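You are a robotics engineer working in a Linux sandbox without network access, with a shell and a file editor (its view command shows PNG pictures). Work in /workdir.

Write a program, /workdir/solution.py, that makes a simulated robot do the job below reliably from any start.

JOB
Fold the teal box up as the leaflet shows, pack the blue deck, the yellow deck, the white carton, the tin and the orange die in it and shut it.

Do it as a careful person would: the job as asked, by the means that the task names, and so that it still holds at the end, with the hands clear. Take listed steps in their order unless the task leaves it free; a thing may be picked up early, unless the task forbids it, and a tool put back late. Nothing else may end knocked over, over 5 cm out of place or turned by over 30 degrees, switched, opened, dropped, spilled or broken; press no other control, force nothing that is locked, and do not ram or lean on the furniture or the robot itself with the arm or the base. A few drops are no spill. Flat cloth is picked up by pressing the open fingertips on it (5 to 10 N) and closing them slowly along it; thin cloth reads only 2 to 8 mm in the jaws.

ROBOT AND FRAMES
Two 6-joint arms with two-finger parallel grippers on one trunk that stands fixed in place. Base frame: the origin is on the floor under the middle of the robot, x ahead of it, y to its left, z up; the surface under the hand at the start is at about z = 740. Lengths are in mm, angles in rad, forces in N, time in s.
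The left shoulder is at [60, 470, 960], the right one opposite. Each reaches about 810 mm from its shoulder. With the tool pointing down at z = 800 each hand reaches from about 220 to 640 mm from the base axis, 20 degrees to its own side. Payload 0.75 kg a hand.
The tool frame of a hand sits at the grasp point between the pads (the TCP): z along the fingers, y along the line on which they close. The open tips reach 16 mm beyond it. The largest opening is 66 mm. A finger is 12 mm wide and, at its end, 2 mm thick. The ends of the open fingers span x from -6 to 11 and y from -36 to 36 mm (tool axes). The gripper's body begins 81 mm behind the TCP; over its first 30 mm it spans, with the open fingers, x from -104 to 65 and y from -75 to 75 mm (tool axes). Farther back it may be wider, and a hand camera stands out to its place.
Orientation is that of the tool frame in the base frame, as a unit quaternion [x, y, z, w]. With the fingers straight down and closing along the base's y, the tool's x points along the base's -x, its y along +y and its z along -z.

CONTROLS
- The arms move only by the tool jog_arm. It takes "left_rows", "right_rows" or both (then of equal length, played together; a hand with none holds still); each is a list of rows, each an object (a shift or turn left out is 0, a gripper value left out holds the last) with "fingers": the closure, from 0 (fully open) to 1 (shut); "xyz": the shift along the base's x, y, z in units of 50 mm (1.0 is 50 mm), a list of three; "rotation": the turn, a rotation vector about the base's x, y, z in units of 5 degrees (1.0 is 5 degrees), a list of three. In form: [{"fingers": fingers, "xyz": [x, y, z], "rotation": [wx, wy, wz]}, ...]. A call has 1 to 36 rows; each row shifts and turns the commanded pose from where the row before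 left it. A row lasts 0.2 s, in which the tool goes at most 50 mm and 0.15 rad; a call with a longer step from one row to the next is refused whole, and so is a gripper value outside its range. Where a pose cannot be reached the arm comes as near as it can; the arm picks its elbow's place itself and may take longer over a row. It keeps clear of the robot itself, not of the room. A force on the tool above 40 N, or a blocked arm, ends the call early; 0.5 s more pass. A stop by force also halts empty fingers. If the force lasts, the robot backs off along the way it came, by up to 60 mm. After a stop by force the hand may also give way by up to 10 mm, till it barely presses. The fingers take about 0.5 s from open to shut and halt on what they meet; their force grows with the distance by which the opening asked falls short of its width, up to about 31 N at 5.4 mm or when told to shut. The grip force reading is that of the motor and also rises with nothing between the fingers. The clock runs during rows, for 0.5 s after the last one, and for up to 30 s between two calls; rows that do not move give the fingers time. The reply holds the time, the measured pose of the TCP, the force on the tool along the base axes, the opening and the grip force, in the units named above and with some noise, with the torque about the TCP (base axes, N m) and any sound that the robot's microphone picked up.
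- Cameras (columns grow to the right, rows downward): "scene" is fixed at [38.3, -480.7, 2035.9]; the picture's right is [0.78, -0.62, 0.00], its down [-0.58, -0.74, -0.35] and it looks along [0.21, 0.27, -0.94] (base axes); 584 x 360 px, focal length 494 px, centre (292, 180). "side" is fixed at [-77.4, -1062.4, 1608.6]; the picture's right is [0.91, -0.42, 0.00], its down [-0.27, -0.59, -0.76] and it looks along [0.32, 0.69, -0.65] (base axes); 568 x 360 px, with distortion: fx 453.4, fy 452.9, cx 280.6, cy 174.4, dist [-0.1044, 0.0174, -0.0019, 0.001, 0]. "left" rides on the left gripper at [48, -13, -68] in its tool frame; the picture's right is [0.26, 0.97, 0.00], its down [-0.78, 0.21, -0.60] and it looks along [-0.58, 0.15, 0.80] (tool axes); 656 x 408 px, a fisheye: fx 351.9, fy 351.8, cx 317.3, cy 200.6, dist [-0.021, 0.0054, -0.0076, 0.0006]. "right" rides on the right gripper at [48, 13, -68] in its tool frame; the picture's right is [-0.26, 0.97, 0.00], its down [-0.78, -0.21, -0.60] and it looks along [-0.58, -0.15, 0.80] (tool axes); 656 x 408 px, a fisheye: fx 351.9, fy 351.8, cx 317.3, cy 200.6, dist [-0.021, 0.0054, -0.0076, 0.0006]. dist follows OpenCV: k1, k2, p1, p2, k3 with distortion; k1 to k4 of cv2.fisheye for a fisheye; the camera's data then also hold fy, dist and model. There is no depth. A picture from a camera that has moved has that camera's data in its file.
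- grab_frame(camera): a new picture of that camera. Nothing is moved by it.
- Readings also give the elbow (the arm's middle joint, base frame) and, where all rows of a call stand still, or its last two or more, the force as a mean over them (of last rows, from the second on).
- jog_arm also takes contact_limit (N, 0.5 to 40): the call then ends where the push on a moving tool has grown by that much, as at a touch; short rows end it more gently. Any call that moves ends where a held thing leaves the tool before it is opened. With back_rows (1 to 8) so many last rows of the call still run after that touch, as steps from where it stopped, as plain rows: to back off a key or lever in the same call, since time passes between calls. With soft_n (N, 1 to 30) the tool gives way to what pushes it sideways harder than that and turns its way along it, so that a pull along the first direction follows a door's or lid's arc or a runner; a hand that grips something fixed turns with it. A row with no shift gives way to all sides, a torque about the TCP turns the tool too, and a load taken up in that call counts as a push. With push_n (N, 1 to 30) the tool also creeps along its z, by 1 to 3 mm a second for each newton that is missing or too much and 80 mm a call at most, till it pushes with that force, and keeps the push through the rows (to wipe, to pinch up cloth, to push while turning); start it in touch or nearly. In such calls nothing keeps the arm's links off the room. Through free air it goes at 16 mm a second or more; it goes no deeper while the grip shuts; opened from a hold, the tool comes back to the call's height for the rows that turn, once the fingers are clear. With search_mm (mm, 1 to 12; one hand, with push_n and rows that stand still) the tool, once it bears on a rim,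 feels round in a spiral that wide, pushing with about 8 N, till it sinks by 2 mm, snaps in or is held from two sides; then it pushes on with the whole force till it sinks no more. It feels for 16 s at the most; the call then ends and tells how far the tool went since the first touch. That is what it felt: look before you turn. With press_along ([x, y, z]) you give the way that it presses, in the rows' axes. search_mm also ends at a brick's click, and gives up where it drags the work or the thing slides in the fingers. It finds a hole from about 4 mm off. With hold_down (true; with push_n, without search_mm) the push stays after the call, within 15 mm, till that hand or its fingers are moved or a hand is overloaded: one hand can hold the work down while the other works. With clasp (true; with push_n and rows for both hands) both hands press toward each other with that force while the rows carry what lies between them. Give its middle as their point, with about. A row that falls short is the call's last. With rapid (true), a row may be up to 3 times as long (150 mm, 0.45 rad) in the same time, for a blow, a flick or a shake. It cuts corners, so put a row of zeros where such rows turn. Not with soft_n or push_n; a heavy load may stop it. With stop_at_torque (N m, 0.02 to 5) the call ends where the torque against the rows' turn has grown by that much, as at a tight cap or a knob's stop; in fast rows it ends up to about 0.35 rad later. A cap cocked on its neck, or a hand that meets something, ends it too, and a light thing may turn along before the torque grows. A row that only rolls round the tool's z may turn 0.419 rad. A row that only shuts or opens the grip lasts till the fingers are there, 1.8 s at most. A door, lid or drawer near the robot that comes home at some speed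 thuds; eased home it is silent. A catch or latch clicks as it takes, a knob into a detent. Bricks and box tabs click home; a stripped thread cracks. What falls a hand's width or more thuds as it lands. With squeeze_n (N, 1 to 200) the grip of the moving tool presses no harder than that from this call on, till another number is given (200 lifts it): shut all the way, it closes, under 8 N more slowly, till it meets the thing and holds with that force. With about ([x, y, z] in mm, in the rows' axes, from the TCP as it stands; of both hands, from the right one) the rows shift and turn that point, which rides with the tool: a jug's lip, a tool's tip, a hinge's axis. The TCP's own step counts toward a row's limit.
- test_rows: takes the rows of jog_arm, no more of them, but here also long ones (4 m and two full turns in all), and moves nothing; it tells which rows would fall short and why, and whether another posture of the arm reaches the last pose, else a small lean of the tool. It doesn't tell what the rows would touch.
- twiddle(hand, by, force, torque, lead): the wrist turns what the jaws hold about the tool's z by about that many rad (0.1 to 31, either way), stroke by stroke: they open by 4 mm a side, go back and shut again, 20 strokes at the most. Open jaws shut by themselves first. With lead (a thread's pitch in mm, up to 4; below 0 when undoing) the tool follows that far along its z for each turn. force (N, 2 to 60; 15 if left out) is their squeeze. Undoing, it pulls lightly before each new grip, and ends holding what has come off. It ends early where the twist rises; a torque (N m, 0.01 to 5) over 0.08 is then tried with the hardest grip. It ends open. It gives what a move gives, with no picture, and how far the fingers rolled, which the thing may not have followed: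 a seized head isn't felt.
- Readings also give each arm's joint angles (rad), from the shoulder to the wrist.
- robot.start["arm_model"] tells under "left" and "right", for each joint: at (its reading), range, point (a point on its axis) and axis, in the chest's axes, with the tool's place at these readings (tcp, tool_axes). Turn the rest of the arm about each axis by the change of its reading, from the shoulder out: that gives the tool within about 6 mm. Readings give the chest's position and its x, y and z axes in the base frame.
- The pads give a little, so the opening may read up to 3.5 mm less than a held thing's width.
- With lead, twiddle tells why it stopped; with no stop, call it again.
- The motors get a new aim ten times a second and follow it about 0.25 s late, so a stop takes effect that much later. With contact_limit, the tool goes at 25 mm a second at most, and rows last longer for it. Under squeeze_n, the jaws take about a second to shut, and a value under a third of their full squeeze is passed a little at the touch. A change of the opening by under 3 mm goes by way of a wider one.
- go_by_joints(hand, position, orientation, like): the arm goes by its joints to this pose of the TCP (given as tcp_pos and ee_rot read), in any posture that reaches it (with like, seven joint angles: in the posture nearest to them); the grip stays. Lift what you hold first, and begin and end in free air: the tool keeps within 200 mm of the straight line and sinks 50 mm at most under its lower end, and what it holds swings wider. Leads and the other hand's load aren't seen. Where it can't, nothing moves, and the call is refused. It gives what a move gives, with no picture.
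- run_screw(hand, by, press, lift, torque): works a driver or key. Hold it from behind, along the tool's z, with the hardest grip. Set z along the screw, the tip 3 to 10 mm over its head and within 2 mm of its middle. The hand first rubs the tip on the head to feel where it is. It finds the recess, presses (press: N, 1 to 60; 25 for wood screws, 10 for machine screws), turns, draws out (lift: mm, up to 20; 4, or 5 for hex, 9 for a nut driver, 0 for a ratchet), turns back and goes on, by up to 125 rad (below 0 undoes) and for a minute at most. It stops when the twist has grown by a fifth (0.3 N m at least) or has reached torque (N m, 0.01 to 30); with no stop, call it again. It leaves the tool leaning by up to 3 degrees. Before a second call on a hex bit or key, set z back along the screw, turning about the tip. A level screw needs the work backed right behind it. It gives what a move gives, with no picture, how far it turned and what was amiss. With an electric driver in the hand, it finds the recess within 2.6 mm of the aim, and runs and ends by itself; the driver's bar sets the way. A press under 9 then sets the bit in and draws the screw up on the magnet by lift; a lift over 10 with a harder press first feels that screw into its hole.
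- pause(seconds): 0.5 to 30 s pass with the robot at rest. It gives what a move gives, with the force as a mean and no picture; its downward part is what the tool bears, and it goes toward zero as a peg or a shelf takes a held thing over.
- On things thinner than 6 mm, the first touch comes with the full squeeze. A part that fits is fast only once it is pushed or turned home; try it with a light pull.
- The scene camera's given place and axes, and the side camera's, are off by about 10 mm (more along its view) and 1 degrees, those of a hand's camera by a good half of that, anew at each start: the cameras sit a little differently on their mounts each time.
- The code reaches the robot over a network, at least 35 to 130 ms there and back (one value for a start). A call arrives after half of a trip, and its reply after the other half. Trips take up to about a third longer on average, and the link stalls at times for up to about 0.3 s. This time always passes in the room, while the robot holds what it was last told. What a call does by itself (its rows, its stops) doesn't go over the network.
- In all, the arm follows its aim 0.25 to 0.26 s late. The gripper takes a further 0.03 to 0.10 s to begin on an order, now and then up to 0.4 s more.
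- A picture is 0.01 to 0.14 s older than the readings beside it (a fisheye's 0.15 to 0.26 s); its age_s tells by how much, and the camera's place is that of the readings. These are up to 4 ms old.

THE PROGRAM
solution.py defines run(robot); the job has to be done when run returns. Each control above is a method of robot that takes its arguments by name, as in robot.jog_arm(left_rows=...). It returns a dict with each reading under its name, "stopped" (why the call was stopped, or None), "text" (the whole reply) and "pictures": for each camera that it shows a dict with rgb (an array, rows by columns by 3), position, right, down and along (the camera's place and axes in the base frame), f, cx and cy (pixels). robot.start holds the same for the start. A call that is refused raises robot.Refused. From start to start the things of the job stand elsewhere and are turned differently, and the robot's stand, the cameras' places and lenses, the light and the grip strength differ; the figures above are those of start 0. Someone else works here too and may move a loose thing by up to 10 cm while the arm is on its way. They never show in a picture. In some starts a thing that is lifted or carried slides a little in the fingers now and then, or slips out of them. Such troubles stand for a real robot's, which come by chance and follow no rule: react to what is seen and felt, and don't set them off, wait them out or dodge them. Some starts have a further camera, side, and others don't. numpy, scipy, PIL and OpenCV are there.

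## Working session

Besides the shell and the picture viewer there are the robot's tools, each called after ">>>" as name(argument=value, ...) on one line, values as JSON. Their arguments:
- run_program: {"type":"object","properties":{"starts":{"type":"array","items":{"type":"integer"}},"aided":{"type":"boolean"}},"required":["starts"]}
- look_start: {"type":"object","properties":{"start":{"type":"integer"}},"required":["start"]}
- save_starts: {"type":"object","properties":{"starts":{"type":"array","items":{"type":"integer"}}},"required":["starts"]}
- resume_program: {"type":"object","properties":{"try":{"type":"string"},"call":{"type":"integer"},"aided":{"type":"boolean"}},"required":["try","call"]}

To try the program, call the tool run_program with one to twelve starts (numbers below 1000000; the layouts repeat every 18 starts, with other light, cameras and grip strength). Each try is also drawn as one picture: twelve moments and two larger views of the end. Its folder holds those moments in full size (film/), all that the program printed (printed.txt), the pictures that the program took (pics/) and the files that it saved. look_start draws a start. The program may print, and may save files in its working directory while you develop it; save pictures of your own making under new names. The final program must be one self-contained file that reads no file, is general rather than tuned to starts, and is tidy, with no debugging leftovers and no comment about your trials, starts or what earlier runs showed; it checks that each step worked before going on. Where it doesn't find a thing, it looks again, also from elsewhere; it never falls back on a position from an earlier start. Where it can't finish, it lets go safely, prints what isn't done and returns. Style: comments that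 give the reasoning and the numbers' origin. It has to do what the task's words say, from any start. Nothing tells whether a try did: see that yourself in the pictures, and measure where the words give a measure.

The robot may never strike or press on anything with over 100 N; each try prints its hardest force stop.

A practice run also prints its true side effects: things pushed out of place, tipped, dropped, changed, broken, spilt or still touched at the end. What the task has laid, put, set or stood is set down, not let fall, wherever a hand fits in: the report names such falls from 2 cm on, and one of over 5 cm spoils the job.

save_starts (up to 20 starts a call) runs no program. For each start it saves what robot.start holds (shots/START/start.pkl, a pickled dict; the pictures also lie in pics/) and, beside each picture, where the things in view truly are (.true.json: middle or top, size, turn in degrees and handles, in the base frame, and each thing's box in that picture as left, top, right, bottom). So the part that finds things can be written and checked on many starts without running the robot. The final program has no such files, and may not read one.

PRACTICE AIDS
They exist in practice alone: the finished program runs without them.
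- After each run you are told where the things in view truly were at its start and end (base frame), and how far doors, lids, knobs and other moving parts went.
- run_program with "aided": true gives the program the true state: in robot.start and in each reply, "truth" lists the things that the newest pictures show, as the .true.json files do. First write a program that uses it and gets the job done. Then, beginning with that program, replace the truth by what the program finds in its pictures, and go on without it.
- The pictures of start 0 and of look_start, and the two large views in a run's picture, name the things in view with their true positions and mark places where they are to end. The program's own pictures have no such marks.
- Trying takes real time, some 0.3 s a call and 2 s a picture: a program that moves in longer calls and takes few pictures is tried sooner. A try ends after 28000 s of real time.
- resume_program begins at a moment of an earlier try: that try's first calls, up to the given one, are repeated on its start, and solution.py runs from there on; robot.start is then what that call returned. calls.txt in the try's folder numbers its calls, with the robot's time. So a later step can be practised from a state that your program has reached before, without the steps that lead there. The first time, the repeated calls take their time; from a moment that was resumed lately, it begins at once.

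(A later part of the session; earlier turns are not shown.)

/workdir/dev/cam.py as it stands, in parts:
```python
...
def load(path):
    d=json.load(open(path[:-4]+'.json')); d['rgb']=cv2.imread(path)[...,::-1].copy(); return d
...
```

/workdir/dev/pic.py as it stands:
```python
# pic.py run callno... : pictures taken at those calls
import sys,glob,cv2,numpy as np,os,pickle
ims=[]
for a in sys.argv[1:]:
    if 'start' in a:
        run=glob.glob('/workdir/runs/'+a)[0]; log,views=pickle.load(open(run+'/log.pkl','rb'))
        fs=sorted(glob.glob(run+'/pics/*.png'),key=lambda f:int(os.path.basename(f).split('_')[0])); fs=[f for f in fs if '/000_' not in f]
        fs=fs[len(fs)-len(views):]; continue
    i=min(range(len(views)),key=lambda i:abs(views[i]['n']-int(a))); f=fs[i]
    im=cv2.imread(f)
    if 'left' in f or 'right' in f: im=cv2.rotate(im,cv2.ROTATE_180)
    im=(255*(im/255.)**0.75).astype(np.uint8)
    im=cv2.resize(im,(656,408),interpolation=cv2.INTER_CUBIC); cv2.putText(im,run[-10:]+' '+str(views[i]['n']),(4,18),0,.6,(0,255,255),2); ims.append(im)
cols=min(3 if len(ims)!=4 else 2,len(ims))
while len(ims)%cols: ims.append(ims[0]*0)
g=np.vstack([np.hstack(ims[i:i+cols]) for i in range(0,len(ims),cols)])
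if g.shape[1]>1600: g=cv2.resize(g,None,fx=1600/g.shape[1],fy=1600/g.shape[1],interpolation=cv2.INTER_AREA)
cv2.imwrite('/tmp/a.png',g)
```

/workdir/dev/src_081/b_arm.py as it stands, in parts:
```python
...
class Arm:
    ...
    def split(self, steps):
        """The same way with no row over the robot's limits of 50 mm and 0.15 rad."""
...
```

View /tmp/a.png

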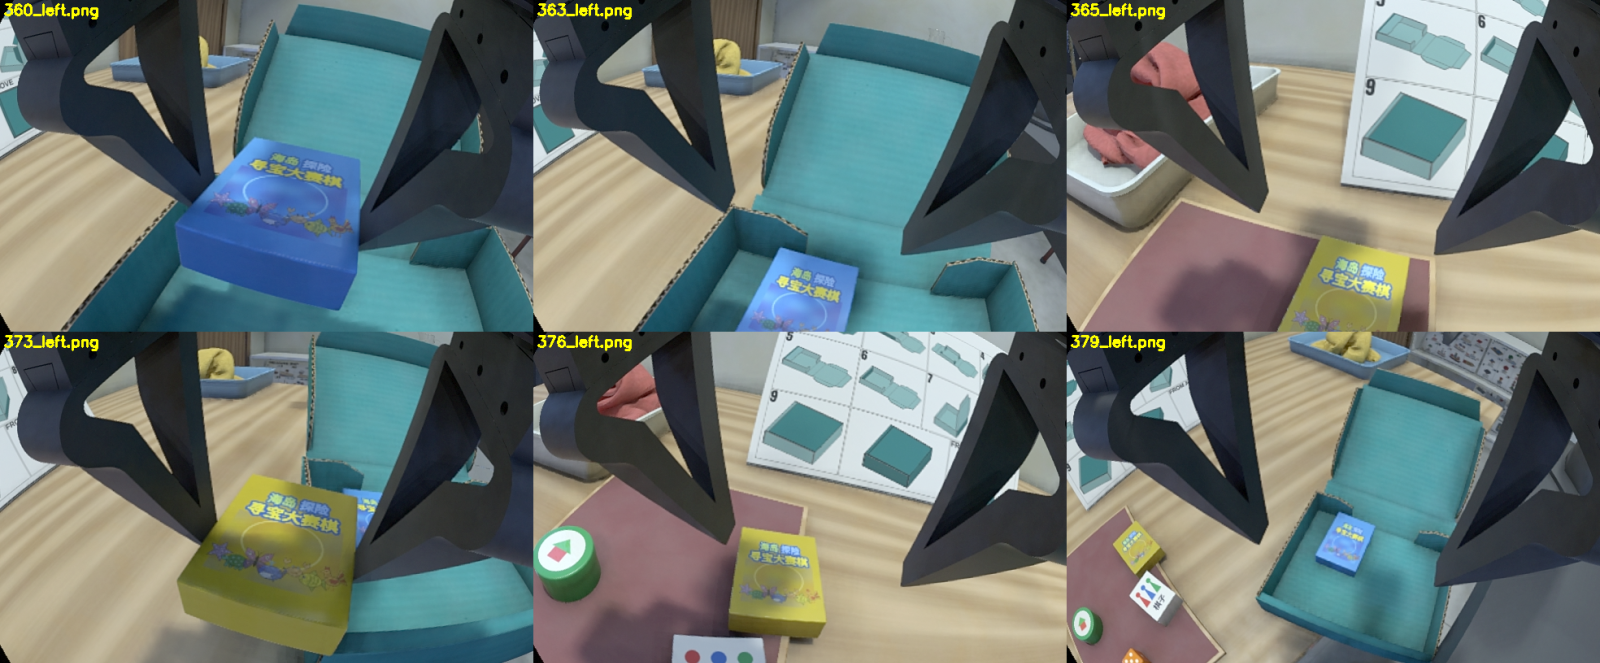

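```bash
cd /workdir; cat > dev/carry.py <<'E'
import sys,glob,pickle,numpy as np
from scipy.spatial.transform import Rotation as Ro
np.set_printoptions(suppress=True, linewidth=200, precision=0)
def tip(r,h):
    R=Ro.from_quat(r[h+'_ee_rot']).as_matrix(); return np.array(r[h+'_tcp_pos'])+R@[4,0,16]
for run in sorted(sum((glob.glob('/workdir/runs/%s_*'%a) for a in sys.argv[1:]),[])):
    try: L=pickle.load(open(run+'/log.pkl','rb'))
    except Exception: continue
    L=L[0] if isinstance(L,tuple) else L
    L=[x for x in L if x[1]=='jog_arm']
    s=int(run.split('start')[1]); print(run[14:],'layout',s%18)
    for i,(n,name,k,r) in enumerate(L[:-2]):
        for h in('left','right'):
            if k.get('squeeze_n')==200 and h+'_rows' in k and r[h+'_opening']>20 and r[h+'_grasp_force']>10:
                a,b,c=L[i-1][3],L[i+1][3],L[i+2][3]
                print('  ',n,h[0],'w%.0f'%r[h+'_opening'],'pre %.0f'%tip(a,h)[2],tip(r,h),'Fz%.0f'%r[h+'_wrist_force'][2],'->',tip(b,h),len(L[i+1][2].get(h+'_rows',[])),'->',tip(c,h),'dz %.0f'%(tip(b,h)[2]-tip(c,h)[2]),(b['stopped'] or '')[:60],'SHORT' if 'short' in b['text'] else '')
E
python3 dev/carry.py 076 078 079 080 2>&1 | head -150
```

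```text
076_start1086 layout 6
   307 r w24 pre 847 [ 334. -290.  838.] Fz4 -> [ 331. -352.  919.] 15 -> [ 331. -352.  919.] dz -0  
   344 l w52 pre 757 [457. 244. 757.] Fz6 -> [387. -73. 803.] 22 -> [385. -92. 749.] dz 54  
   354 l w52 pre 755 [468. 152. 757.] Fz-0 -> [310. -80. 802.] 20 -> [314. -93. 747.] dz 55  
   366 l w40 pre 763 [433. 134. 762.] Fz2 -> [396. -32. 810.] 22 -> [397. -27. 755.] dz 55  
   376 l w45 pre 759 [364. 245. 759.] Fz0 -> [304. -36. 810.] 20 -> [304. -33. 752.] dz 58  
   387 l w24 pre 760 [277. 189. 761.] Fz-0 -> [352. -37. 810.] 17 -> [350. -36. 753.] dz 57  
076_start1097 layout 17
   333 l w52 pre 757 [481. 209. 757.] Fz0 -> [381. -75. 808.] 21 -> [386. -83. 755.] dz 53  
   347 l w52 pre 759 [487. 112. 759.] Fz0 -> [310. -71. 807.] 19 -> [314. -84. 754.] dz 54  
   357 l w40 pre 765 [386. 108. 766.] Fz1 -> [394. -29. 816.] 21 -> [396. -21. 761.] dz 56  
   371 l w45 pre 764 [391. 209. 764.] Fz5 -> [298. -29. 813.] 18 -> [302. -27. 758.] dz 55  
   385 l w24 pre 765 [302. 160. 764.] Fz1 -> [348. -34. 814.] 15 -> [348. -30. 758.] dz 56  
076_start1100 layout 2
   344 l w52 pre 759 [472. 151. 759.] Fz2 -> [ 383. -113.  809.] 20 -> [ 388. -121.  757.] dz 52  
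   356 l w52 pre 759 [474.  54. 760.] Fz1 -> [ 313. -109.  807.] 19 -> [ 316. -129.  756.] dz 51  
   371 r w40 pre 767 [341.  31. 765.] Fz4 -> [400. -76. 806.] 18 -> [396. -63. 759.] dz 47  
   382 l w45 pre 763 [382. 155. 762.] Fz2 -> [302. -68. 811.] 17 -> [304. -59. 758.] dz 53  
   394 l w24 pre 764 [293. 103. 763.] Fz-1 -> [350. -74. 813.] 15 -> [350. -68. 759.] dz 55  
076_start1103 layout 5
   302 r w24 pre 848 [ 348. -307.  841.] Fz1 -> [ 349. -367.  923.] 14 -> [ 349. -367.  924.] dz -0  
   344 r w52 pre 761 [466.  52. 761.] Fz-1 -> [ 402. -129.  799.] 15 -> [ 396. -137.  755.] dz 44  
   354 r w52 pre 758 [368.  63. 758.] Fz-1 -> [ 321. -121.  801.] 15 -> [ 319. -130.  752.] dz 49  
   365 l w40 pre 766 [372. 176. 767.] Fz0 -> [399. -61. 818.] 17 -> [408. -55. 763.] dz 55  
   376 l w45 pre 765 [463. 171. 765.] Fz1 -> [309. -66. 814.] 19 -> [316. -58. 761.] dz 54  
   386 l w24 pre 766 [419. 258. 765.] Fz5 -> [358. -70. 818.] 22 -> [361. -66. 761.] dz 57  
076_start1113 layout 15
   325 l w52 pre 758 [304. 300. 757.] Fz-0 -> [384. -78. 812.] 24 -> [386. -88. 755.] dz 57  
   335 l w52 pre 758 [400. 292. 758.] Fz1 -> [310. -82. 810.] 25 -> [310. -90. 753.] dz 57  
   346 l w40 pre 765 [402. 190. 768.] Fz1 -> [391. -32. 816.] 17 -> [393. -25. 760.] dz 55  
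   360 l w45 pre 762 [300. 184. 763.] Fz-0 -> [298. -38. 814.] 16 -> [300. -33. 756.] dz 57  
   374 l w24 pre 767 [352.  96. 767.] Fz0 -> [343. -36. 816.] 12 -> [348. -36. 760.] dz 56  
076_start1130 layout 14
   298 r w25 pre 842 [ 330. -290.  834.] Fz4 -> [ 331. -352.  912.] 15 -> [ 332. -353.  913.] dz -1  
   334 l w52 pre 758 [487. 300. 758.] Fz5 -> [395. -81. 814.] 25 -> [398. -97. 764.] dz 51  
   344 l w52 pre 760 [489. 205. 760.] Fz0 -> [317. -85. 814.] 22 -> [323. -96. 760.] dz 54  
   354 l w40 pre 764 [390. 204. 765.] Fz-0 -> [400. -41. 819.] 20 -> [402. -33. 763.] dz 56  
   368 l w45 pre 764 [398. 301. 764.] Fz2 -> [303. -43. 815.] 23 -> [308. -41. 760.] dz 55  
   378 l w24 pre 764 [312. 256. 765.] Fz0 -> [355. -46. 818.] 21 -> [357. -41. 760.] dz 58  
076_start1150 layout 16
   316 l w52 pre 762 [580. 142. 762.] Fz1 -> [ 376. -107.  804.] 22 -> [ 380. -119.  750.] dz 54  
   327 l w52 pre 759 [578.  50. 760.] Fz-1 -> [ 308. -100.  803.] 21 -> [ 308. -117.  749.] dz 54  
   337 l w40 pre 764 [485.  50. 766.] Fz-1 -> [394. -61. 810.] 21 -> [396. -56. 757.] dz 53  
   348 l w45 pre 763 [492. 155. 763.] Fz-0 -> [303. -59. 811.] 20 -> [306. -54. 756.] dz 55  
   360 l w24 pre 760 [399. 104. 761.] Fz-0 -> [348. -68. 810.] 14 -> [350. -61. 754.] dz 57  
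076_start1162 layout 10
   368 l w52 pre 758 [560. 200. 758.] Fz1 -> [386. -80. 812.] 22 -> [395. -92. 759.] dz 53  
   382 l w52 pre 763 [586. 110. 763.] Fz1 -> [318. -81. 813.] 22 -> [321. -94. 762.] dz 51  
   396 l w40 pre 766 [485. 110. 767.] Fz-0 -> [397. -35. 817.] 21 -> [399. -27. 762.] dz 56  
   410 l w45 pre 764 [492. 208. 764.] Fz-2 -> [302. -40. 814.] 21 -> [305. -35. 759.] dz 55  
   421 l w24 pre 769 [406. 159. 769.] Fz1 -> [352. -41. 818.] 16 -> [355. -42. 763.] dz 55  
076_start1174 layout 4
   345 l w52 pre 759 [586. 301. 759.] Fz0 -> [385. -75. 803.] 27 -> [386. -90. 749.] dz 54  
   359 l w52 pre 758 [588. 208. 757.] Fz0 -> [309. -81. 802.] 25 -> [316. -89. 748.] dz 55  
   369 l w40 pre 763 [487. 208. 763.] Fz0 -> [395. -33. 812.] 21 -> [398. -20. 755.] dz 57  
   380 l w45 pre 762 [494. 306. 762.] Fz-0 -> [305. -36. 810.] 25 -> [307. -31. 754.] dz 56  
   390 l w24 pre 761 [401. 258. 761.] Fz0 -> [350. -38. 811.] 20 -> [352. -34. 754.] dz 57  
076_start1188 layout 0
   322 l w52 pre 756 [525. 150. 756.] Fz1 -> [ 387. -110.  801.] 20 -> [ 391. -124.  745.] dz 56  
   338 l w52 pre 756 [525.  58. 755.] Fz-0 -> [ 320. -107.  799.] 19 -> [ 322. -123.  746.] dz 53  
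   351 l w40 pre 761 [425.  59. 762.] Fz-0 -> [405. -63. 811.] 21 -> [404. -56. 753.] dz 59  
   362 l w46 pre 760 [426. 156. 759.] Fz2 -> [310. -64. 809.] 18 -> [315. -57. 752.] dz 57  
   373 l w24 pre 760 [337. 107. 760.] Fz1 -> [357. -69. 810.] 14 -> [361. -67. 753.] dz 57  
076_start1215 layout 9
   343 l w52 pre 757 [488. 205. 757.] Fz0 -> [380. -70. 801.] 20 -> [383. -85. 748.] dz 53  
   354 l w52 pre 756 [489. 112. 756.] Fz1 -> [310. -74. 800.] 19 -> [312. -82. 748.] dz 52  
   368 l w40 pre 764 [477. 149. 764.] Fz2 -> [391. -28. 811.] 21 -> [393. -19. 756.] dz 56  
   382 l w46 pre 761 [394. 209. 761.] Fz1 -> [297. -32. 811.] 18 -> [307. -21. 754.] dz 57  
   392 l w24 pre 760 [305. 162. 761.] Fz-3 -> [346. -30. 813.] 15 -> [351. -27. 753.] dz 60  
076_start1236 layout 12
   323 l w52 pre 757 [465. 245. 758.] Fz0 -> [390. -76. 809.] 22 -> [392. -90. 755.] dz 54  
   334 l w53 pre 760 [479. 152. 760.] Fz1 -> [315. -79. 808.] 20 -> [321. -94. 756.] dz 52  
   344 l w40 pre 767 [378. 146. 766.] Fz4 -> [401. -33. 817.] 21 -> [401. -26. 762.] dz 55  
   357 l w45 pre 764 [378. 244. 763.] Fz1 -> [306. -39. 815.] 20 -> [308. -35. 759.] dz 56  
   371 l w24 pre 765 [292. 188. 764.] Fz2 -> [356. -40. 816.] 17 -> [356. -38. 759.] dz 58  
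078_start2081 layout 11
   351 l w52 pre 759 [480. 208. 759.] Fz3 -> [379. -63. 808.] 20 -> [388. -78. 755.] dz 53  
   362 l w52 pre 761 [480. 108. 761.] Fz0 -> [311. -67. 808.] 19 -> [317. -78. 757.] dz 52  
   373 l w40 pre 764 [383. 113. 766.] Fz-1 -> [394. -19. 817.] 20 -> [395. -13. 761.] dz 56  
   386 l w45 pre 764 [387. 206. 765.] Fz0 -> [304. -23. 814.] 18 -> [303. -18. 759.] dz 55  
   397 l w24 pre 763 [299. 159. 764.] Fz-0 -> [349. -26. 816.] 15 -> [350. -24. 758.] dz 58  
078_start3001 layout 13
   379 l w52 pre 757 [481. 199. 757.] Fz3 -> [388. -75. 809.] 21 -> [395. -89. 756.] dz 53  
   389 l w52 pre 758 [489. 103. 758.] Fz-1 -> [316. -79. 807.] 19 -> [318. -92. 753.] dz 54  
   400 l w40 pre 764 [387. 103. 763.] Fz1 -> [398. -34. 814.] 21 -> [401. -27. 760.] dz 55  
   414 l w45 pre 762 [394. 199. 762.] Fz-1 -> [306. -37. 812.] 18 -> [307. -33. 755.] dz 56  
   427 l w24 pre 764 [306. 152. 764.] Fz0 -> [354. -39. 814.] 15 -> [355. -35. 757.] dz 57  
078_start3002 layout 14
   323 l w52 pre 758 [486. 302. 758.] Fz1 -> [383. -79. 813.] 25 -> [384. -92. 761.] dz 52  
   337 l w52 pre 760 [491. 203. 760.] Fz0 -> [302. -84. 812.] 22 -> [310. -96. 758.] dz 53  
   348 l w40 pre 765 [392. 203. 765.] Fz0 -> [389. -39. 823.] 20 -> [391. -31. 764.] dz 59  
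   360 l w45 pre 764 [401. 299. 764.] Fz0 -> [292. -42. 817.] 23 -> [295. -40. 761.] dz 57  
   370 l w24 pre 763 [306. 253. 763.] Fz0 -> [338. -45. 818.] 20 -> [344. -41. 759.] dz 59  
078_start3003 layout 15
   309 l w52 pre 756 [305. 298. 757.] Fz-0 -> [379. -85. 812.] 25 -> [382. -98. 754.] dz 58  
   319 l w52 pre 758 [399. 293. 759.] Fz0 -> [306. -86. 810.] 25 -> [309. -99. 754.] dz 57  
   330 l w40 pre 766 [400. 193. 767.] Fz1 -> [389. -40. 817.] 17 -> [391. -33. 761.] dz 56  
   345 l w45 pre 763 [301. 184. 764.] Fz0 -> [297. -42. 815.] 17 -> [296. -38. 757.] dz 57  
   355 l w24 pre 764 [354.  93. 767.] Fz-1 -> [342. -48. 816.] 12 -> [346. -42. 758.] dz 58  
078_start3004 layout 16
   328 l w52 pre 760 [578. 142. 760.] Fz0 -> [ 378. -116.  801.] 22 -> [ 382. -131.  749.] dz 52  
   338 l w52 pre 760 [577.  50. 761.] Fz1 -> [ 306. -112.  800.] 21 -> [ 309. -132.  750.] dz 50  
   348 l w40 pre 767 [483.  49. 767.] Fz5 -> [392. -77. 809.] 21 -> [397. -70. 757.] dz 51  
   358 l w45 pre 761 [490. 155. 761.] Fz1 -> [302. -74. 809.] 20 -> [303. -69. 754.] dz 55  
   368 l w24 pre 761 [399. 103. 760.] Fz-1 -> [347. -80. 810.] 15 -> [349. -75. 753.] dz 57  
078_start3006 layout 0
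   333 l w52 pre 753 [543. 153. 752.] Fz9 -> [ 387. -111.  802.] 22 -> [ 387. -120.  741.] dz 61  
   347 r w52 pre 748 [ 391. -117.  749.] Fz1 -> [ 385. -121.  799.] 7 -> [ 386. -136.  749.] dz 50  
   360 l w52 pre 750 [536.  56. 751.] Fz6 -> [ 314. -106.  798.] 20 -> [ 317. -122.  742.] dz 56  
   377 l w40 pre 764 [428.  56. 765.] Fz1 -> [402. -61. 810.] 21 -> [402. -54. 754.] dz 56  
   387 l w45 pre 759 [427. 157. 758.] Fz-2 -> [308. -63. 807.] 18 -> [313. -54. 751.] dz 56  
   397 l w24 pre 760 [339. 105. 761.] Fz0 -> [358. -66. 809.] 14 -> [355. -63. 752.] dz 56  
078_start3007 layout 1
   356 r w52 pre 765 [422.  70. 762.] Fz0 -> [ 398. -119.  807.] 15 -> [ 394. -128.  754.] dz 53  
   370 r w52 pre 763 [324.  71. 763.] Fz4 -> [ 320. -111.  803.] 14 -> [ 319. -120.  756.] dz 48  
   381 l w40 pre 765 [326. 179. 766.] Fz-0 -> [400. -55. 818.] 18 -> [401. -49. 761.] dz 57  
   394 l w45 pre 764 [417. 178. 764.] Fz-1 -> [307. -62. 814.] 19 -> [312. -56. 759.] dz 55  
   404 l w24 pre 764 [369. 262. 764.] Fz-0 -> [357. -65. 817.] 22 -> [358. -64. 760.] dz 57  
078_start3009 layout 3
   319 l w52 pre 764 [356. 263. 765.] Fz1 -> [ 388. -102.  813.] 24 -> [ 388. -114.  758.] dz 55  
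   330 l w52 pre 763 [445. 263. 763.] Fz0 -> [ 311. -102.  810.] 25 -> [ 315. -118.  757.] dz 53  
   343 l w40 pre 768 [444. 165. 769.] Fz1 -> [392. -56. 816.] 17 -> [397. -49. 763.] dz 53  
   353 l w46 pre 764 [349. 160. 764.] Fz1 -> [301. -56. 816.] 17 -> [305. -52. 760.] dz 56  
   365 l w24 pre 766 [398.  67. 766.] Fz0 -> [346. -63. 816.] 12 -> [352. -59. 761.] dz 55  
078_start3010 layout 4
   320 l w52 pre 758 [580. 299. 758.] Fz-0 -> [381. -78. 805.] 27 -> [387. -91. 748.] dz 57  
   331 l w52 pre 757 [583. 207. 758.] Fz-0 -> [313. -79. 804.] 25 -> [315. -89. 747.] dz 56  
   341 l w40 pre 765 [487. 206. 765.] Fz-1 -> [397. -34. 813.] 21 -> [398. -23. 756.] dz 57  
   351 l w45 pre 762 [492. 305. 762.] Fz0 -> [304. -37. 811.] 25 -> [307. -31. 754.] dz 57  
   361 l w24 pre 762 [401. 257. 762.] Fz0 -> [348. -40. 813.] 20 -> [353. -36. 753.] dz 60  
079_start2081 layout 11
   378 l w52 pre 758 [480. 208. 758.] Fz0 -> [379. -61. 808.] 20 -> [385. -80. 754.] dz 54  
   390 l w52 pre 759 [477. 107. 759.] Fz-0 -> [308. -67. 806.] 19 -> [315. -77. 755.] dz 51  
   401 l w40 pre 766 [382. 112. 766.] Fz0 -> [392. -19. 817.] 20 -> [395. -15. 761.] dz 55  
   411 l w45 pre 765 [388. 206. 766.] Fz1 -> [304. -20. 817.] 18 -> [302. -18. 759.] dz 58  
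   421 l w24 pre 766 [296. 161. 768.] Fz-0 -> [348. -25. 820.] 15 -> [349. -22. 764.] dz 57  
079_start3002 layout 14
   319 l w52 pre 760 [489. 301. 760.] Fz5 -> [390. -84. 817.] 25 -> [391. -97. 763.] dz 54  
   333 l w52 pre 762 [492. 202. 762.] Fz3 -> [311. -89. 814.] 22 -> [ 317. -101.  760.] dz 54  
   343 l w40 pre 764 [392. 205. 765.] Fz1 -> [398. -43. 819.] 20 -> [396. -32. 762.] dz 57  
   354 l w45 pre 764 [397. 299. 764.] Fz1 -> [297. -48. 816.] 23 -> [303. -43. 761.] dz 56  
   365 l w24 pre 763 [315. 254. 765.] Fz1 -> [350. -47. 820.] 21 -> [353. -47. 760.] dz 60  
079_start3007 layout 1
   344 r w52 pre 760 [422.  70. 761.] Fz1 -> [ 402. -123.  801.] 15 -> [ 397. -129.  751.] dz 50  
   354 r w52 pre 759 [324.  71. 759.] Fz0 -> [ 322. -111.  801.] 14 -> [ 322. -124.  751.] dz 50  
   365 l w40 pre 767 [327. 179. 767.] Fz3 -> [403. -52. 820.] 18 -> [403. -49. 762.] dz 57  
   375 l w45 pre 763 [416. 177. 763.] Fz-1 -> [308. -59. 813.] 19 -> [316. -54. 758.] dz 55  
   385 l w24 pre 763 [370. 260. 765.] Fz-2 -> [358. -65. 816.] 22 -> [362. -66. 762.] dz 54  
079_start3996 layout 0
   360 l w52 pre 759 [527. 148. 759.] Fz3 -> [ 376. -115.  801.] 21 -> [ 379. -133.  748.] dz 54  
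```

```bash
cd /workdir; ls runs/081_start6130/film; ls exp; cat exp/faults.py | head -60; cat build.sh; cat exp/all.py
```

```text
00_0s.png
01_39s.png
02_68s.png
03_116s.png
04_167s.png
05_244s.png
06_345s.png
07_485s.png
08_674s.png
09_797s.png
10_934s.png
11_1019s.png
all.py
e1.py
e10.py
e11.py
e12.py
e13.py
e14.py
e15.py
e16.py
e17.py
e18.py
e19.py
e2.py
e20.py
e21.py
e22.py
e3.py
e4.py
e5.py
e6.py
e7.py
e8.py
e9.py
faults.py
lift.py
lift2.py
press.py
w10.py

def run(robot):
    job=begin(robot); pick=int(abs(robot.start['left_tcp_pos'][0])*10+abs(robot.start['right_tcp_pos'][1])*10)%4
    def bump(dx,dy,yaw):
        old=job.box; say('BUMP',dx,dy,yaw); job.hold_front(old.x+dx,old.y+dy,old.yaw+yaw); job.release(); job.box=old
    def one(thing):
        for _ in range(8):
            if not thing.packed:
                job.set_down(); job.stow(thing); thing.packed=job.stowed(thing,9)
    def faults(job):
        say('pick',pick)
        blue,yellow,carton,tin,die=job.things
        if pick%2==0:
            blue.slot=(4,-36); one(blue); blue.slot=(36,-36)
        else:
            one(blue); yellow.slot=(-36,-2); one(yellow); yellow.slot=(-36,-36)
        stow=Job.stow; done=[]
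        def stow2(j,thing):
            if thing is (carton if pick%2==0 else die) and not done: done.append(1); bump(-12,-18,6)
            return stow(j,thing)
        Job.stow=stow2
    def after(job):
        job.set_down(8)
        bump(*[(-6,-2,5),(-6,-2,-5),(-10,-22,6),(15,-20,-6)][pick]); job.survey('left')
    steps(job,'calibrate','make_room','side_walls','ears','front_wall','back_ears','raise_lid','wings','flap','set_down',faults,'pack',after,'shut','finish')
#!/bin/bash
cd /workdir; cat src/[a-y]_*.py dev/devtools.py "$1" > solution.py; python3 -m py_compile solution.py

ALL=('calibrate','make_room','side_walls','ears','front_wall','back_ears','raise_lid','wings','flap','set_down','pack','shut','finish')
def run(robot):
    steps(begin(robot),*ALL)
```

```bash
cd /workdir; python3 dev/carry.py 079 080 2>&1 | grep -A6 -E "layout (10|16)"; cat dev/data.py; sed -n 1,133p src/a_base.py | grep -n -A45 "class View"; cat runs/081_start6130/pics/373_left.json
```

```text
079_start4138 layout 16
   344 l w52 pre 763 [578. 141. 763.] Fz0 -> [ 372. -108.  802.] 22 -> [ 381. -120.  752.] dz 50  
   356 l w52 pre 768 [579.  49. 766.] Fz8 -> [ 307. -103.  802.] 21 -> [ 312. -117.  755.] dz 47  
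   370 l w40 pre 769 [484.  51. 770.] Fz-0 -> [395. -61. 812.] 21 -> [398. -58. 760.] dz 52  
   381 l w45 pre 760 [490. 158. 759.] Fz-2 -> [300. -65. 807.] 20 -> [301. -72. 761.] dz 46  
   395 l w24 pre 760 [398. 102. 762.] Fz-1 -> [344. -90. 811.] 15 -> [349. -87. 753.] dz 58  
079_start4157 layout 17
--
080_start4138 layout 16
   329 l w52 pre 762 [577. 140. 762.] Fz0 -> [ 379. -108.  800.] 22 -> [ 386. -119.  750.] dz 50  
   340 l w52 pre 765 [575.  49. 765.] Fz1 -> [312. -69. 802.] 20 -> [318. -79. 754.] dz 48  
   354 l w40 pre 768 [482.  49. 768.] Fz2 -> [400. -63. 811.] 21 -> [403. -57. 759.] dz 52  
   365 l w46 pre 760 [489. 154. 760.] Fz1 -> [306. -63. 810.] 20 -> [313. -63. 772.] dz 39  
   380 r w52 pre 749 [326. -98. 750.] Fz0 -> [ 323. -121.  800.] 8 -> [ 323. -131.  749.] dz 50  
   391 l w45 pre 761 [493. 158. 761.] Fz1 -> [304. -65. 807.] 20 -> [309. -56. 753.] dz 54  
--
080_start5014 layout 10
   292 r w29 pre 846 [ 401. -288.  844.] Fz2 -> [ 402. -347.  929.] 14 -> [ 402. -347.  930.] dz -1  
   348 l w52 pre 758 [586. 209. 760.] Fz0 -> [350. -80. 811.] 24 -> [354. -92. 758.] dz 53  
   362 l w52 pre 760 [586. 111. 761.] Fz0 -> [310. -81. 811.] 22 -> [ 325. -101.  778.] dz 33  
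   377 r w52 pre 747 [ 363. -125.  747.] Fz0 -> [ 399. -117.  802.] 8 -> [ 395. -126.  747.] dz 54  
   389 l w52 pre 760 [587. 118. 760.] Fz4 -> [ 315. -104.  812.] 23 -> [ 323. -117.  759.] dz 52  
   408 l w40 pre 764 [484. 113. 765.] Fz1 -> [401. -55. 819.] 21 -> [485. 116. 762.] dz 57  
exec(open('/workdir/dev/shots.py').read())
import glob,os
def load(run):
    """list of dicts n, view, truth, guess, spread, x"""
    run=sorted(glob.glob('/workdir/runs/'+run))[-1]
    log,views=pickle.load(open(run+'/log.pkl','rb'))
    fs=[f for f in sorted(glob.glob(run+'/pics/*.png'),key=lambda f:int(os.path.basename(f).split('_')[0])) if '/000_' not in f]
    for d,f in zip(views,fs[-len(views):]):
        v=View.__new__(View); v.__dict__.update(d['view']); assert v.name in f
        v.rgb=cv2.imread(f)[...,::-1].copy(); d['view']=v
    return views
def bright(v): return (255*(v.rgb/255.)**.7).astype(np.uint8).copy()
def dots(im,uv,c):
    for u in uv: cv2.circle(im,tuple(np.round(u).astype(int).tolist()),1,c,-1)
def label(im,txt):
    im=cv2.resize(im,(656,408)); cv2.putText(im,txt,(4,20),0,.6,(255,255,255),2); return im
def draw(fit,x,txt=''):
    im=bright(fit.view); im[fit.sight.hidden]//=2
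    for u in fit.uv.round().astype(int): im[min(u[1],im.shape[0]-1),min(u[0],im.shape[1]-1)]=(255,255,0)
    dots(im,fit.borders(x)[0],(255,0,0)); return label(im,txt)
def refit(d): return BoxFit(Sight(d['view']),BoxFit.box(d['guess']),d['spread'])
79:class View:
80-    """One picture with its lens and its place (rows of R: right, down, along)."""
81-
82-    def __init__(self, name, pic):
83-        self.name = name
84-        self.rgb = pic["rgb"]
85-        self.pos = np.array(pic["position"], float)
86-        self.R = Rotation.from_matrix([pic["right"], pic["down"], pic["along"]]).as_matrix()
87-        self.f = vec(pic["f"], pic.get("fy", pic["f"]))
88-        self.c = vec(pic["cx"], pic["cy"])
89-        self.dist = np.array(pic.get("dist", np.zeros(5)), float)
90-        self.fisheye = pic.get("model") == "fisheye"
91-        self.opening = self.tips = self.tool = None     # of the hand that carries the camera
92-        self.balls = []                                 # round the arms that may be in the way
93-
94-    def pixels(self, c):
95-        """Pixels of points given in the camera's own axes, by OpenCV's lens models. Points far outside the
96-        picture are clamped, as the polynomials turn back there."""
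97-        k = self.dist
98-        if self.fisheye:
99-            r = np.hypot(c[:, 0], c[:, 1]) + 1e-9
100-            t = np.minimum(np.arctan2(r, c[:, 2]), 1.5)
101-            t2 = t * t
102-            m = c[:, :2] * (t * (1 + t2 * (k[0] + t2 * (k[1] + t2 * (k[2] + t2 * k[3])))) / r)[:, None]
103-        else:
104-            x, y = (c[:, :2] / np.maximum(c[:, 2:], 1.0)).T
105-            r2 = np.minimum(x * x + y * y, 1.5)
106-            s = 1 + r2 * (k[0] + r2 * (k[1] + r2 * k[4]))
107-            m = np.column_stack([x * s + 2 * k[2] * x * y + k[3] * (r2 + 2 * x * x),
108-                                 y * s + 2 * k[3] * x * y + k[2] * (r2 + 2 * y * y)])
109-        return m * self.f + self.c
110-
111-    def project(self, points):
112-        """Pixels of points given in the base frame."""
113-        return self.pixels((np.atleast_2d(points) - self.pos) @ self.R.T)
114-
115-    def move(self, shift):
116-        """Turns the camera by the rotation vector shift[:3], and shifts it by shift[3:]."""
117-        self.R = self.R @ exp_rot(shift[:3]).T
118-        self.pos = self.pos + shift[3:]
119-
120-
121-def sample(image, uv):
122-    """The picture's values between its pixels; nan outside it."""
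123-    return map_coordinates(image, [uv[..., 1], uv[..., 0]], order=1, cval=np.nan)
124-
{"position": [368.4, 18.8, 875.7], "right": [0.9505, 0.3013, -0.0762], "down": [0.2189, -0.4753, 0.8522], "along": [0.2206, -0.8267, -0.5176], "f": 351.9, "cx": 317.3, "cy": 200.6, "fy": 351.8, "dist": [-0.021, 0.0054, -0.0076, 0.0006], "model": "fisheye", "age_s": 0.241}
```

```bash
cd /workdir; python3 -c "
import cv2,numpy as np
a=cv2.imread('runs/081_start6130/film/10_934s.png');b=cv2.imread('runs/081_start6130/film/11_1019s.png');print(a.shape)
g=np.hstack([a,b]);cv2.imwrite('/tmp/b.png',cv2.resize(g,None,fx=1600/g.shape[1],fy=1600/g.shape[1]))"; python3 dev/pic.py 079_start4138 346 349 351 358; tail -12 runs/079_start4138/trace.txt | cut -c1-600
```

```text
(400, 640, 3)
[375l 53,34,86 o66 SEE 0.81/747 dz-2 e9,9,0 P-9 | 347,-99,0 ]
<whit 0.61 50,30,-1 e7,1,1 > <tin 0.86 146,249,0 e7,3,0 > left 12 w45 [383l -43,36,66 o45 SEE 0.99/892 dz-3 e7,0,0 P-9 | 347,-99,0 ]
[386l -44,39,87 o66 SEE 0.87/1262 dz-2 e8,0,0 P-9 | 349,-107,2 ]
<tin 0.61 -35,28,-2 e15,-9,0 tilt31 > <tin 0.68 -44,37,-2 e6,-1,0 tilt31 > <oran 0.74 59,215,11 e6,-1,-1 > left 20 w24 [397l -1,22,70 o24 SEE 0.99/532 dz-3 e9,-2,0 P-9 | 349,-107,2 ]
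[400l 3,25,86 o66 SEE 0.94/902 dz-2 e9,-1,0 P-9 | 349,-107,2 ]
<oran 0.53 3,25,-14 e6,-2,-13 > == pack 400 t=1139
RETRY the left hand can't reach its work 
 [406r -35,-115,270 o66 SEE 0.90/1233 dz1 e6,-2,0 | 349,-107,2 ]
RETRY the left hand can't reach its work 
 [409r -38,-117,269 o66 SEE 0.90/1279 dz0 e5,-3,0 | 349,-107,2 ]
RETRY the left hand can't reach its work 
 FAILED the left hand can't reach its workTraceback (most recent call last):
  File "/workdir/dev/pic.py", line 9, in <module>
    i=min(range(len(views)),key=lambda i:abs(views[i]['n']-int(a))); f=fs[i]
                                                                       ~~^^^
IndexError: list index out of range
```

View /tmp/b.png

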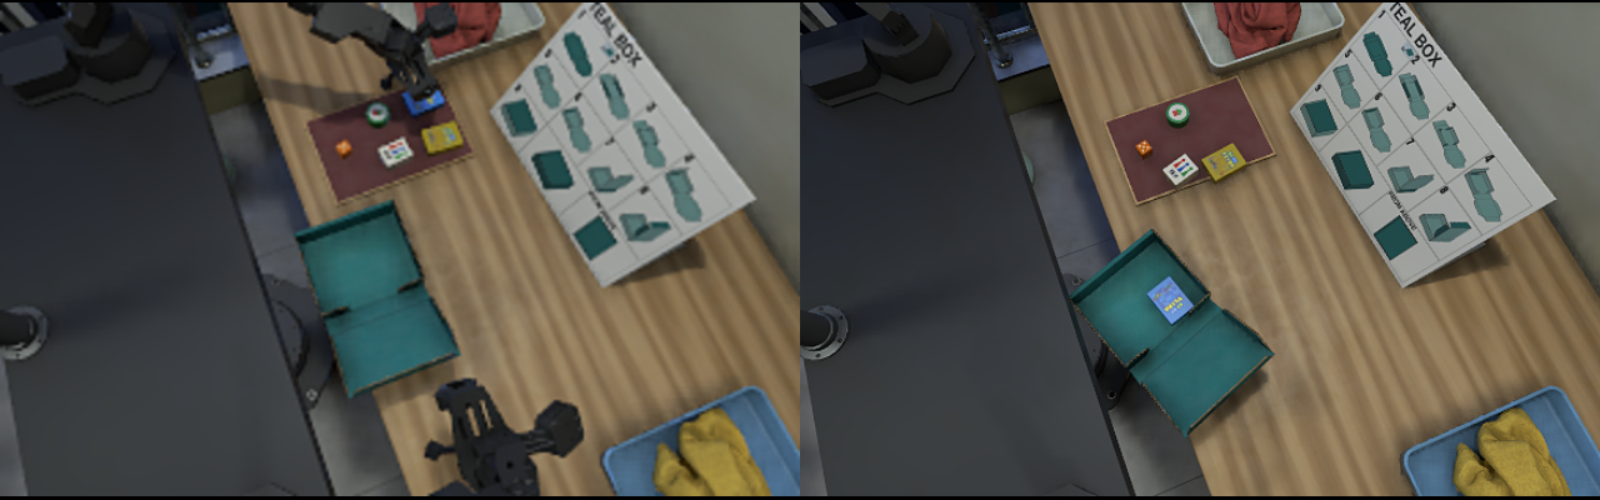

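View /tmp/a.png

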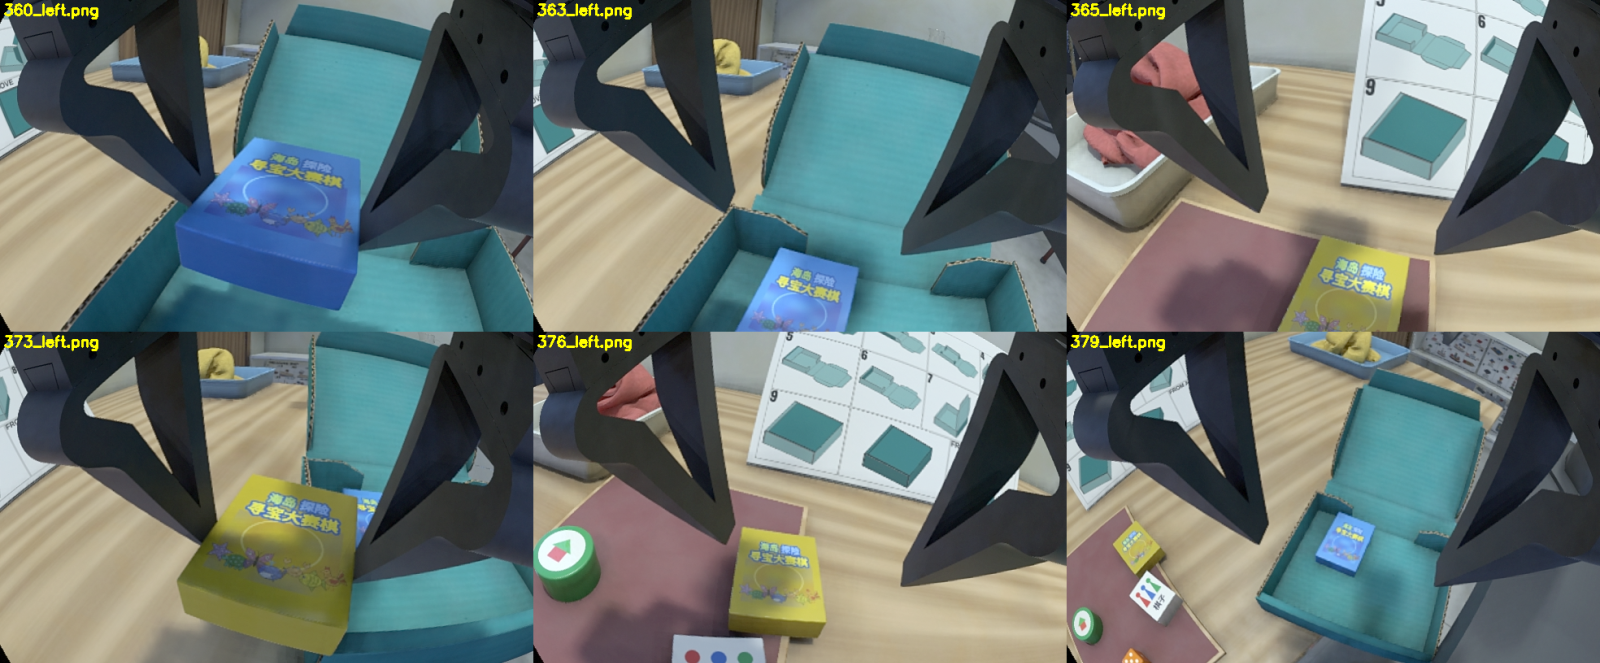

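```bash
cd /workdir; cat dev/shots.py | head -20; sed -n 1,100p src/d_box.py; grep -n "class BoxFit" -A75 src/e_see.py | head -130
```

```text
import sys,pickle,runpy,json,numpy as np,cv2
_G=runpy.run_path('/workdir/dev/devsol.py'); globals().update(_G['run'].__globals__)
def shot(s):
    st=pickle.load(open(f'/workdir/shots/{s}/start.pkl','rb')); th={}
    for c in st['pictures']:
        for t in json.load(open(f'/workdir/shots/{s}/pics/000_{c}.true.json'))['things']: th[t['name']]=t
    return st,th
def sheet(ims,cols,w=1900):
    ims=list(ims)
    while len(ims)%cols: ims.append(ims[0]*0)
    g=np.vstack([np.hstack(ims[i:i+cols]) for i in range(0,len(ims),cols)])
    if g.shape[1]>w: g=cv2.resize(g,None,fx=w/g.shape[1],fy=w/g.shape[1],interpolation=cv2.INTER_AREA)
    cv2.imwrite('/tmp/a.png',g[...,::-1])


# ---------------------------------------------------------------- the box

CARD = 2.5                    # the card's thickness
MID = TABLE + CARD / 2
SIDE_X, END_Y, WALL = 96.5, 81.5, 43.0     # the floor's half sizes, and the walls' height
# Where the other creases lie on the flat blank.
EAR_Y, TOP_Y, INNER_Y, LID_Y, FLAP_Y, WING_X = 78.3, 124.5, 131.5, -124.6, -277.6, 92.0


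def _mirrored(half):
    return half + [(-x, y) for x, y in reversed(half)]


def _panels():
    """name -> (parent, point on the crease, its axis, outline), as the blank lies flat. The box's x runs
    across it, its y toward the front wall, which rolls over. A positive angle folds up. As the box is
    worked on, side 1 is the far one from the robot, and the front is to the robot's left."""
    panels = {
        "floor": (None, None, None, _mirrored([(SIDE_X, END_Y), (SIDE_X, -END_Y)])),
        "front": ("floor", (0, END_Y), EX, _mirrored([(97.5, TOP_Y), (97.5, END_Y)])),
        "top": ("front", (0, TOP_Y), EX, _mirrored([(93.7, INNER_Y), (93.7, TOP_Y)])),
        "inner": ("top", (0, INNER_Y), EX, _mirrored([(90.4, 171), (93.7, INNER_Y)])),
        "back": ("floor", (0, -END_Y), -EX, _mirrored([(97.5, -END_Y), (97.5, LID_Y)])),
        "lid": ("back", (0, LID_Y), -EX, _mirrored([(WING_X, LID_Y), (WING_X, FLAP_Y)])),
        "flap": ("lid", (0, FLAP_Y), -EX, _mirrored([(87.8, FLAP_Y), (76.2, -311.7)])),
    }
    for s in (1, -1):
        def flip(outline):
            return [(s * x, y) for x, y in outline][::s]
        panels[f"side{s}"] = ("floor", (s * SIDE_X, 0), -s * EY, flip(
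            [(SIDE_X, EAR_Y), (139.5, EAR_Y), (139.5, -EAR_Y), (SIDE_X, -EAR_Y)]))
        panels[f"front ear{s}"] = (f"side{s}", (0, EAR_Y), EX, flip(
            [(99.3, 132.8), (126.8, 132.8), (137.4, 113.6), (137.4, EAR_Y), (99.3, EAR_Y)]))
        panels[f"back ear{s}"] = (f"side{s}", (0, -EAR_Y), -EX, flip(
            [(99.3, -EAR_Y), (137.8, -EAR_Y), (137.8, -106.3), (128.2, -125.3), (99.3, -125.3)]))
        panels[f"wing{s}"] = ("lid", (s * WING_X, 0), -s * EY, flip(
            [(WING_X, -129), (105, -134), (118, -148.5), (128.1, -168), (128.1, -256.5), (WING_X, -269.6)]))
    return panels


PANELS = _panels()


class Box:
    """The box's place on the table and the angles of its creases (degrees)."""

    def __init__(self, x, y, yaw):
        self.x, self.y, self.yaw = x, y, yaw
        self.angle = {name: 0.0 for name in PANELS}

    @property
    def place(self):
        return vec(self.x, self.y, self.yaw)

    @property
    def R(self):
        return turn(EZ, self.yaw)

    def at(self, x, y, z=0.0):
        """World place of a point given in the box's axes, z from the table."""
        return self.R @ vec(x, y, z) + [self.x, self.y, TABLE]

    def local(self, p):
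        return (np.asarray(p) - [self.x, self.y, TABLE]) @ self.R

    def frames(self):
        """Each panel's turn and shift from the flat blank into the world."""
        out = {}
        for name, (parent, point, axis, _) in PANELS.items():
            if parent is None:
                out[name] = (self.R, vec(self.x, self.y, MID))
            else:
                R, t = out[parent]
                R1, c = R @ turn(axis, self.angle[name]), vec(*point, 0)
                out[name] = (R1, t + R @ c - R1 @ c)
        return out

    def bent(self, angles):
        other = Box(self.x, self.y, self.yaw)
        other.angle = {**self.angle, **angles}
        return other

    def moved(self, x, y, yaw):
        return Box(x, y, yaw).bent(self.angle)

    def toward(self, other, share):
        return self.moved(*(self.place + share * (other.place - self.place)))

    def off(self, other):
        """How far the walls lie from those of another box, at the most: a corner goes 2.2 mm for each
        degree."""
        return np.hypot(self.x - other.x, self.y - other.y) + 2.2 * abs(wrap(self.yaw - other.yaw))

    def holding(self, name, x, y, along, side, opening=0.0, step=5.0):
        """Fingers that lie along a panel, their tips at (x, y) of the flat blank. The side says which way
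        round the hand is."""
        R, t = self.frames()[name]
        return Pose(R @ vec(x, y, 0) + t, tool(R @ vec(*along, 0), side * R[:, 2]), opening, step=step)
152:class BoxFit:
153-    """Lays the box's model over the teal borders of a picture. The unknowns are x, y and yaw, the hand's
154-    error in height and lean, and the creases' angles. The spread says how far each may lie from its
155-    guess."""
156-
157-    def __init__(self, sight, box, spread):
158-        self.sight, self.view, self.spread = sight, sight.view, spread
159-        self.guess = np.r_[box.x, box.y, box.yaw, 0, 0, 0, [box.angle[n] for n in CREASES]]
160-        self.pivot = box.at(0, 0) if self.view.tips is None else self.view.tips
161-        uv, normals = sight.edges(np.clip(sight.tealness, -0.1, 0.6), 0.05)
162-        ok = sight.at(sight.teal, uv - 2.5 * normals) & (sight.at(sight.tealness, uv + 1.5 * normals) < 0.38)
163-        self.uv, self.normals = uv[ok], normals[ok]
164-        self.trees = {}
165-
166-    @staticmethod
167-    def box(x):
168-        return Box(*x[:3]).bent(dict(zip(CREASES, x[6:])))
169-
170-    def borders(self, x):
171-        """The model's borders that are in view: their pixels, their normals in the picture, their
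172-        lengths in pixels, their panels, and how far each unknown moves them along the normal."""
173-        frames, lean = list(self.box(x).frames().values()), exp_rot(np.radians([x[4], x[5], 0]))
174-        eye = (self.view.pos - self.pivot) @ lean + self.pivot - x[3] * EZ
175-        p, out, owner, length = OUTLINE.borders(frames, eye)
176-        q = (p + x[3] * EZ - self.pivot) @ lean.T + self.pivot
177-        uv = self.view.project(q)
178-        ok = ~self.sight.at(self.sight.hidden, uv, True)
179-        p, q, uv, out, owner, length = (a[ok] for a in (p, q, uv, out, owner, length))
180-        lens = np.stack([self.view.project(q + e) - uv for e in lean.T], 2)
181-        normals = np.einsum("nij,nj->ni", lens, out)
182-        normals /= np.linalg.norm(normals, axis=1)[:, None] + 1e-9
183-        pull = np.einsum("ni,nij->nj", normals, lens)
184-        J = np.zeros((len(p), len(x)))
185-        J[:, [0, 1, 3]] = pull
186-        J[:, 2] = np.radians(np.cross(p - [x[0], x[1], 0], pull)[:, 2])
187-        J[:, 4:6] = np.radians(np.cross(p - self.pivot, pull)[:, :2])
188-        for j, name in enumerate(CREASES, 1):
189-            (R, t), (_, point, axis, _) = frames[j], PANELS[name]
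190-            lever = p - R @ vec(*point, 0) - t
191-            J[:, 5 + j] = np.radians(np.cross(lever, pull) @ (R @ axis)) * OUTLINE.moves[owner, j]
192-        return uv, normals, length * self.view.f[0], owner, J
193-
194-    def match(self, uv, normals, reach):
195-        """How far each border lies beyond the picture's nearest one that faces the same way."""
196-        if reach not in self.trees:
197-            self.trees[reach] = cKDTree(np.hstack([self.uv, 1.6 * reach * self.normals]))
198-        far, k = self.trees[reach].query(np.hstack([uv, 1.6 * reach * normals]))
199-        return ((uv - self.uv[k]) * normals).sum(1), far < 1.3 * reach
200-
201-    def settle(self, x, reaches):
202-        """Gauss-Newton steps, each matching borders that lie within its reach (pixels)."""
203-        for reach in reaches:
204-            uv, normals, length, _, J = self.borders(x)
205-            error, near = self.match(uv, normals, reach)
206-            # Neighbouring points err alike, so each 40 px of border count as one measurement.
207-            weight = near * length / 40 / ((0.25 * reach) ** 2 + error ** 2)
208-            self.information = J.T @ (J * weight[:, None]) + np.diag(self.spread ** -2.0)
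209-            x = x - np.linalg.solve(self.information, J.T @ (weight * error) + (x - self.guess) / self.spread ** 2)
210-        return x
211-
212-    def score(self, x):
213-        """The picture's borders that the model explains, less the model's that the picture lacks
214-        (both in pixels), less a fine for unlikely values."""
215-        uv, normals, length, _, _ = self.borders(x)
216-        if not len(uv):
217-            return -np.inf
218-        error, near = self.match(uv, normals, 5)
219-        far, k = cKDTree(np.hstack([uv, 20 * normals])).query(np.hstack([self.uv, 20 * self.normals]))
220-        off = ((self.uv - uv[k]) * normals[k]).sum(1)
221-        explained = (far < length[k] / 2 + 9) / (1 + (off / 2) ** 4)
222-        lacking = length @ (1 - near / (1 + (error / 3) ** 4))
223-        return explained.sum() - 0.5 * lacking - 6 * np.sum(((x - self.guess) / self.spread) ** 2)
224-
225-    @property
226-    def good(self):
227-        """A right fit finds most of the model's borders. Under 300 pixels of them don't fix the box."""
```

```bash
cd /workdir; python3 -c "
import cv2,numpy as np
a=cv2.rotate(cv2.imread('runs/081_start6130/pics/373_left.png'),cv2.ROTATE_180)
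a=(255*(a/255.)**0.6).astype(np.uint8)
cv2.imwrite('/tmp/b.png',cv2.resize(a,None,fx=2,fy=2,interpolation=cv2.INTER_CUBIC))"
```

```text
(no output)
```

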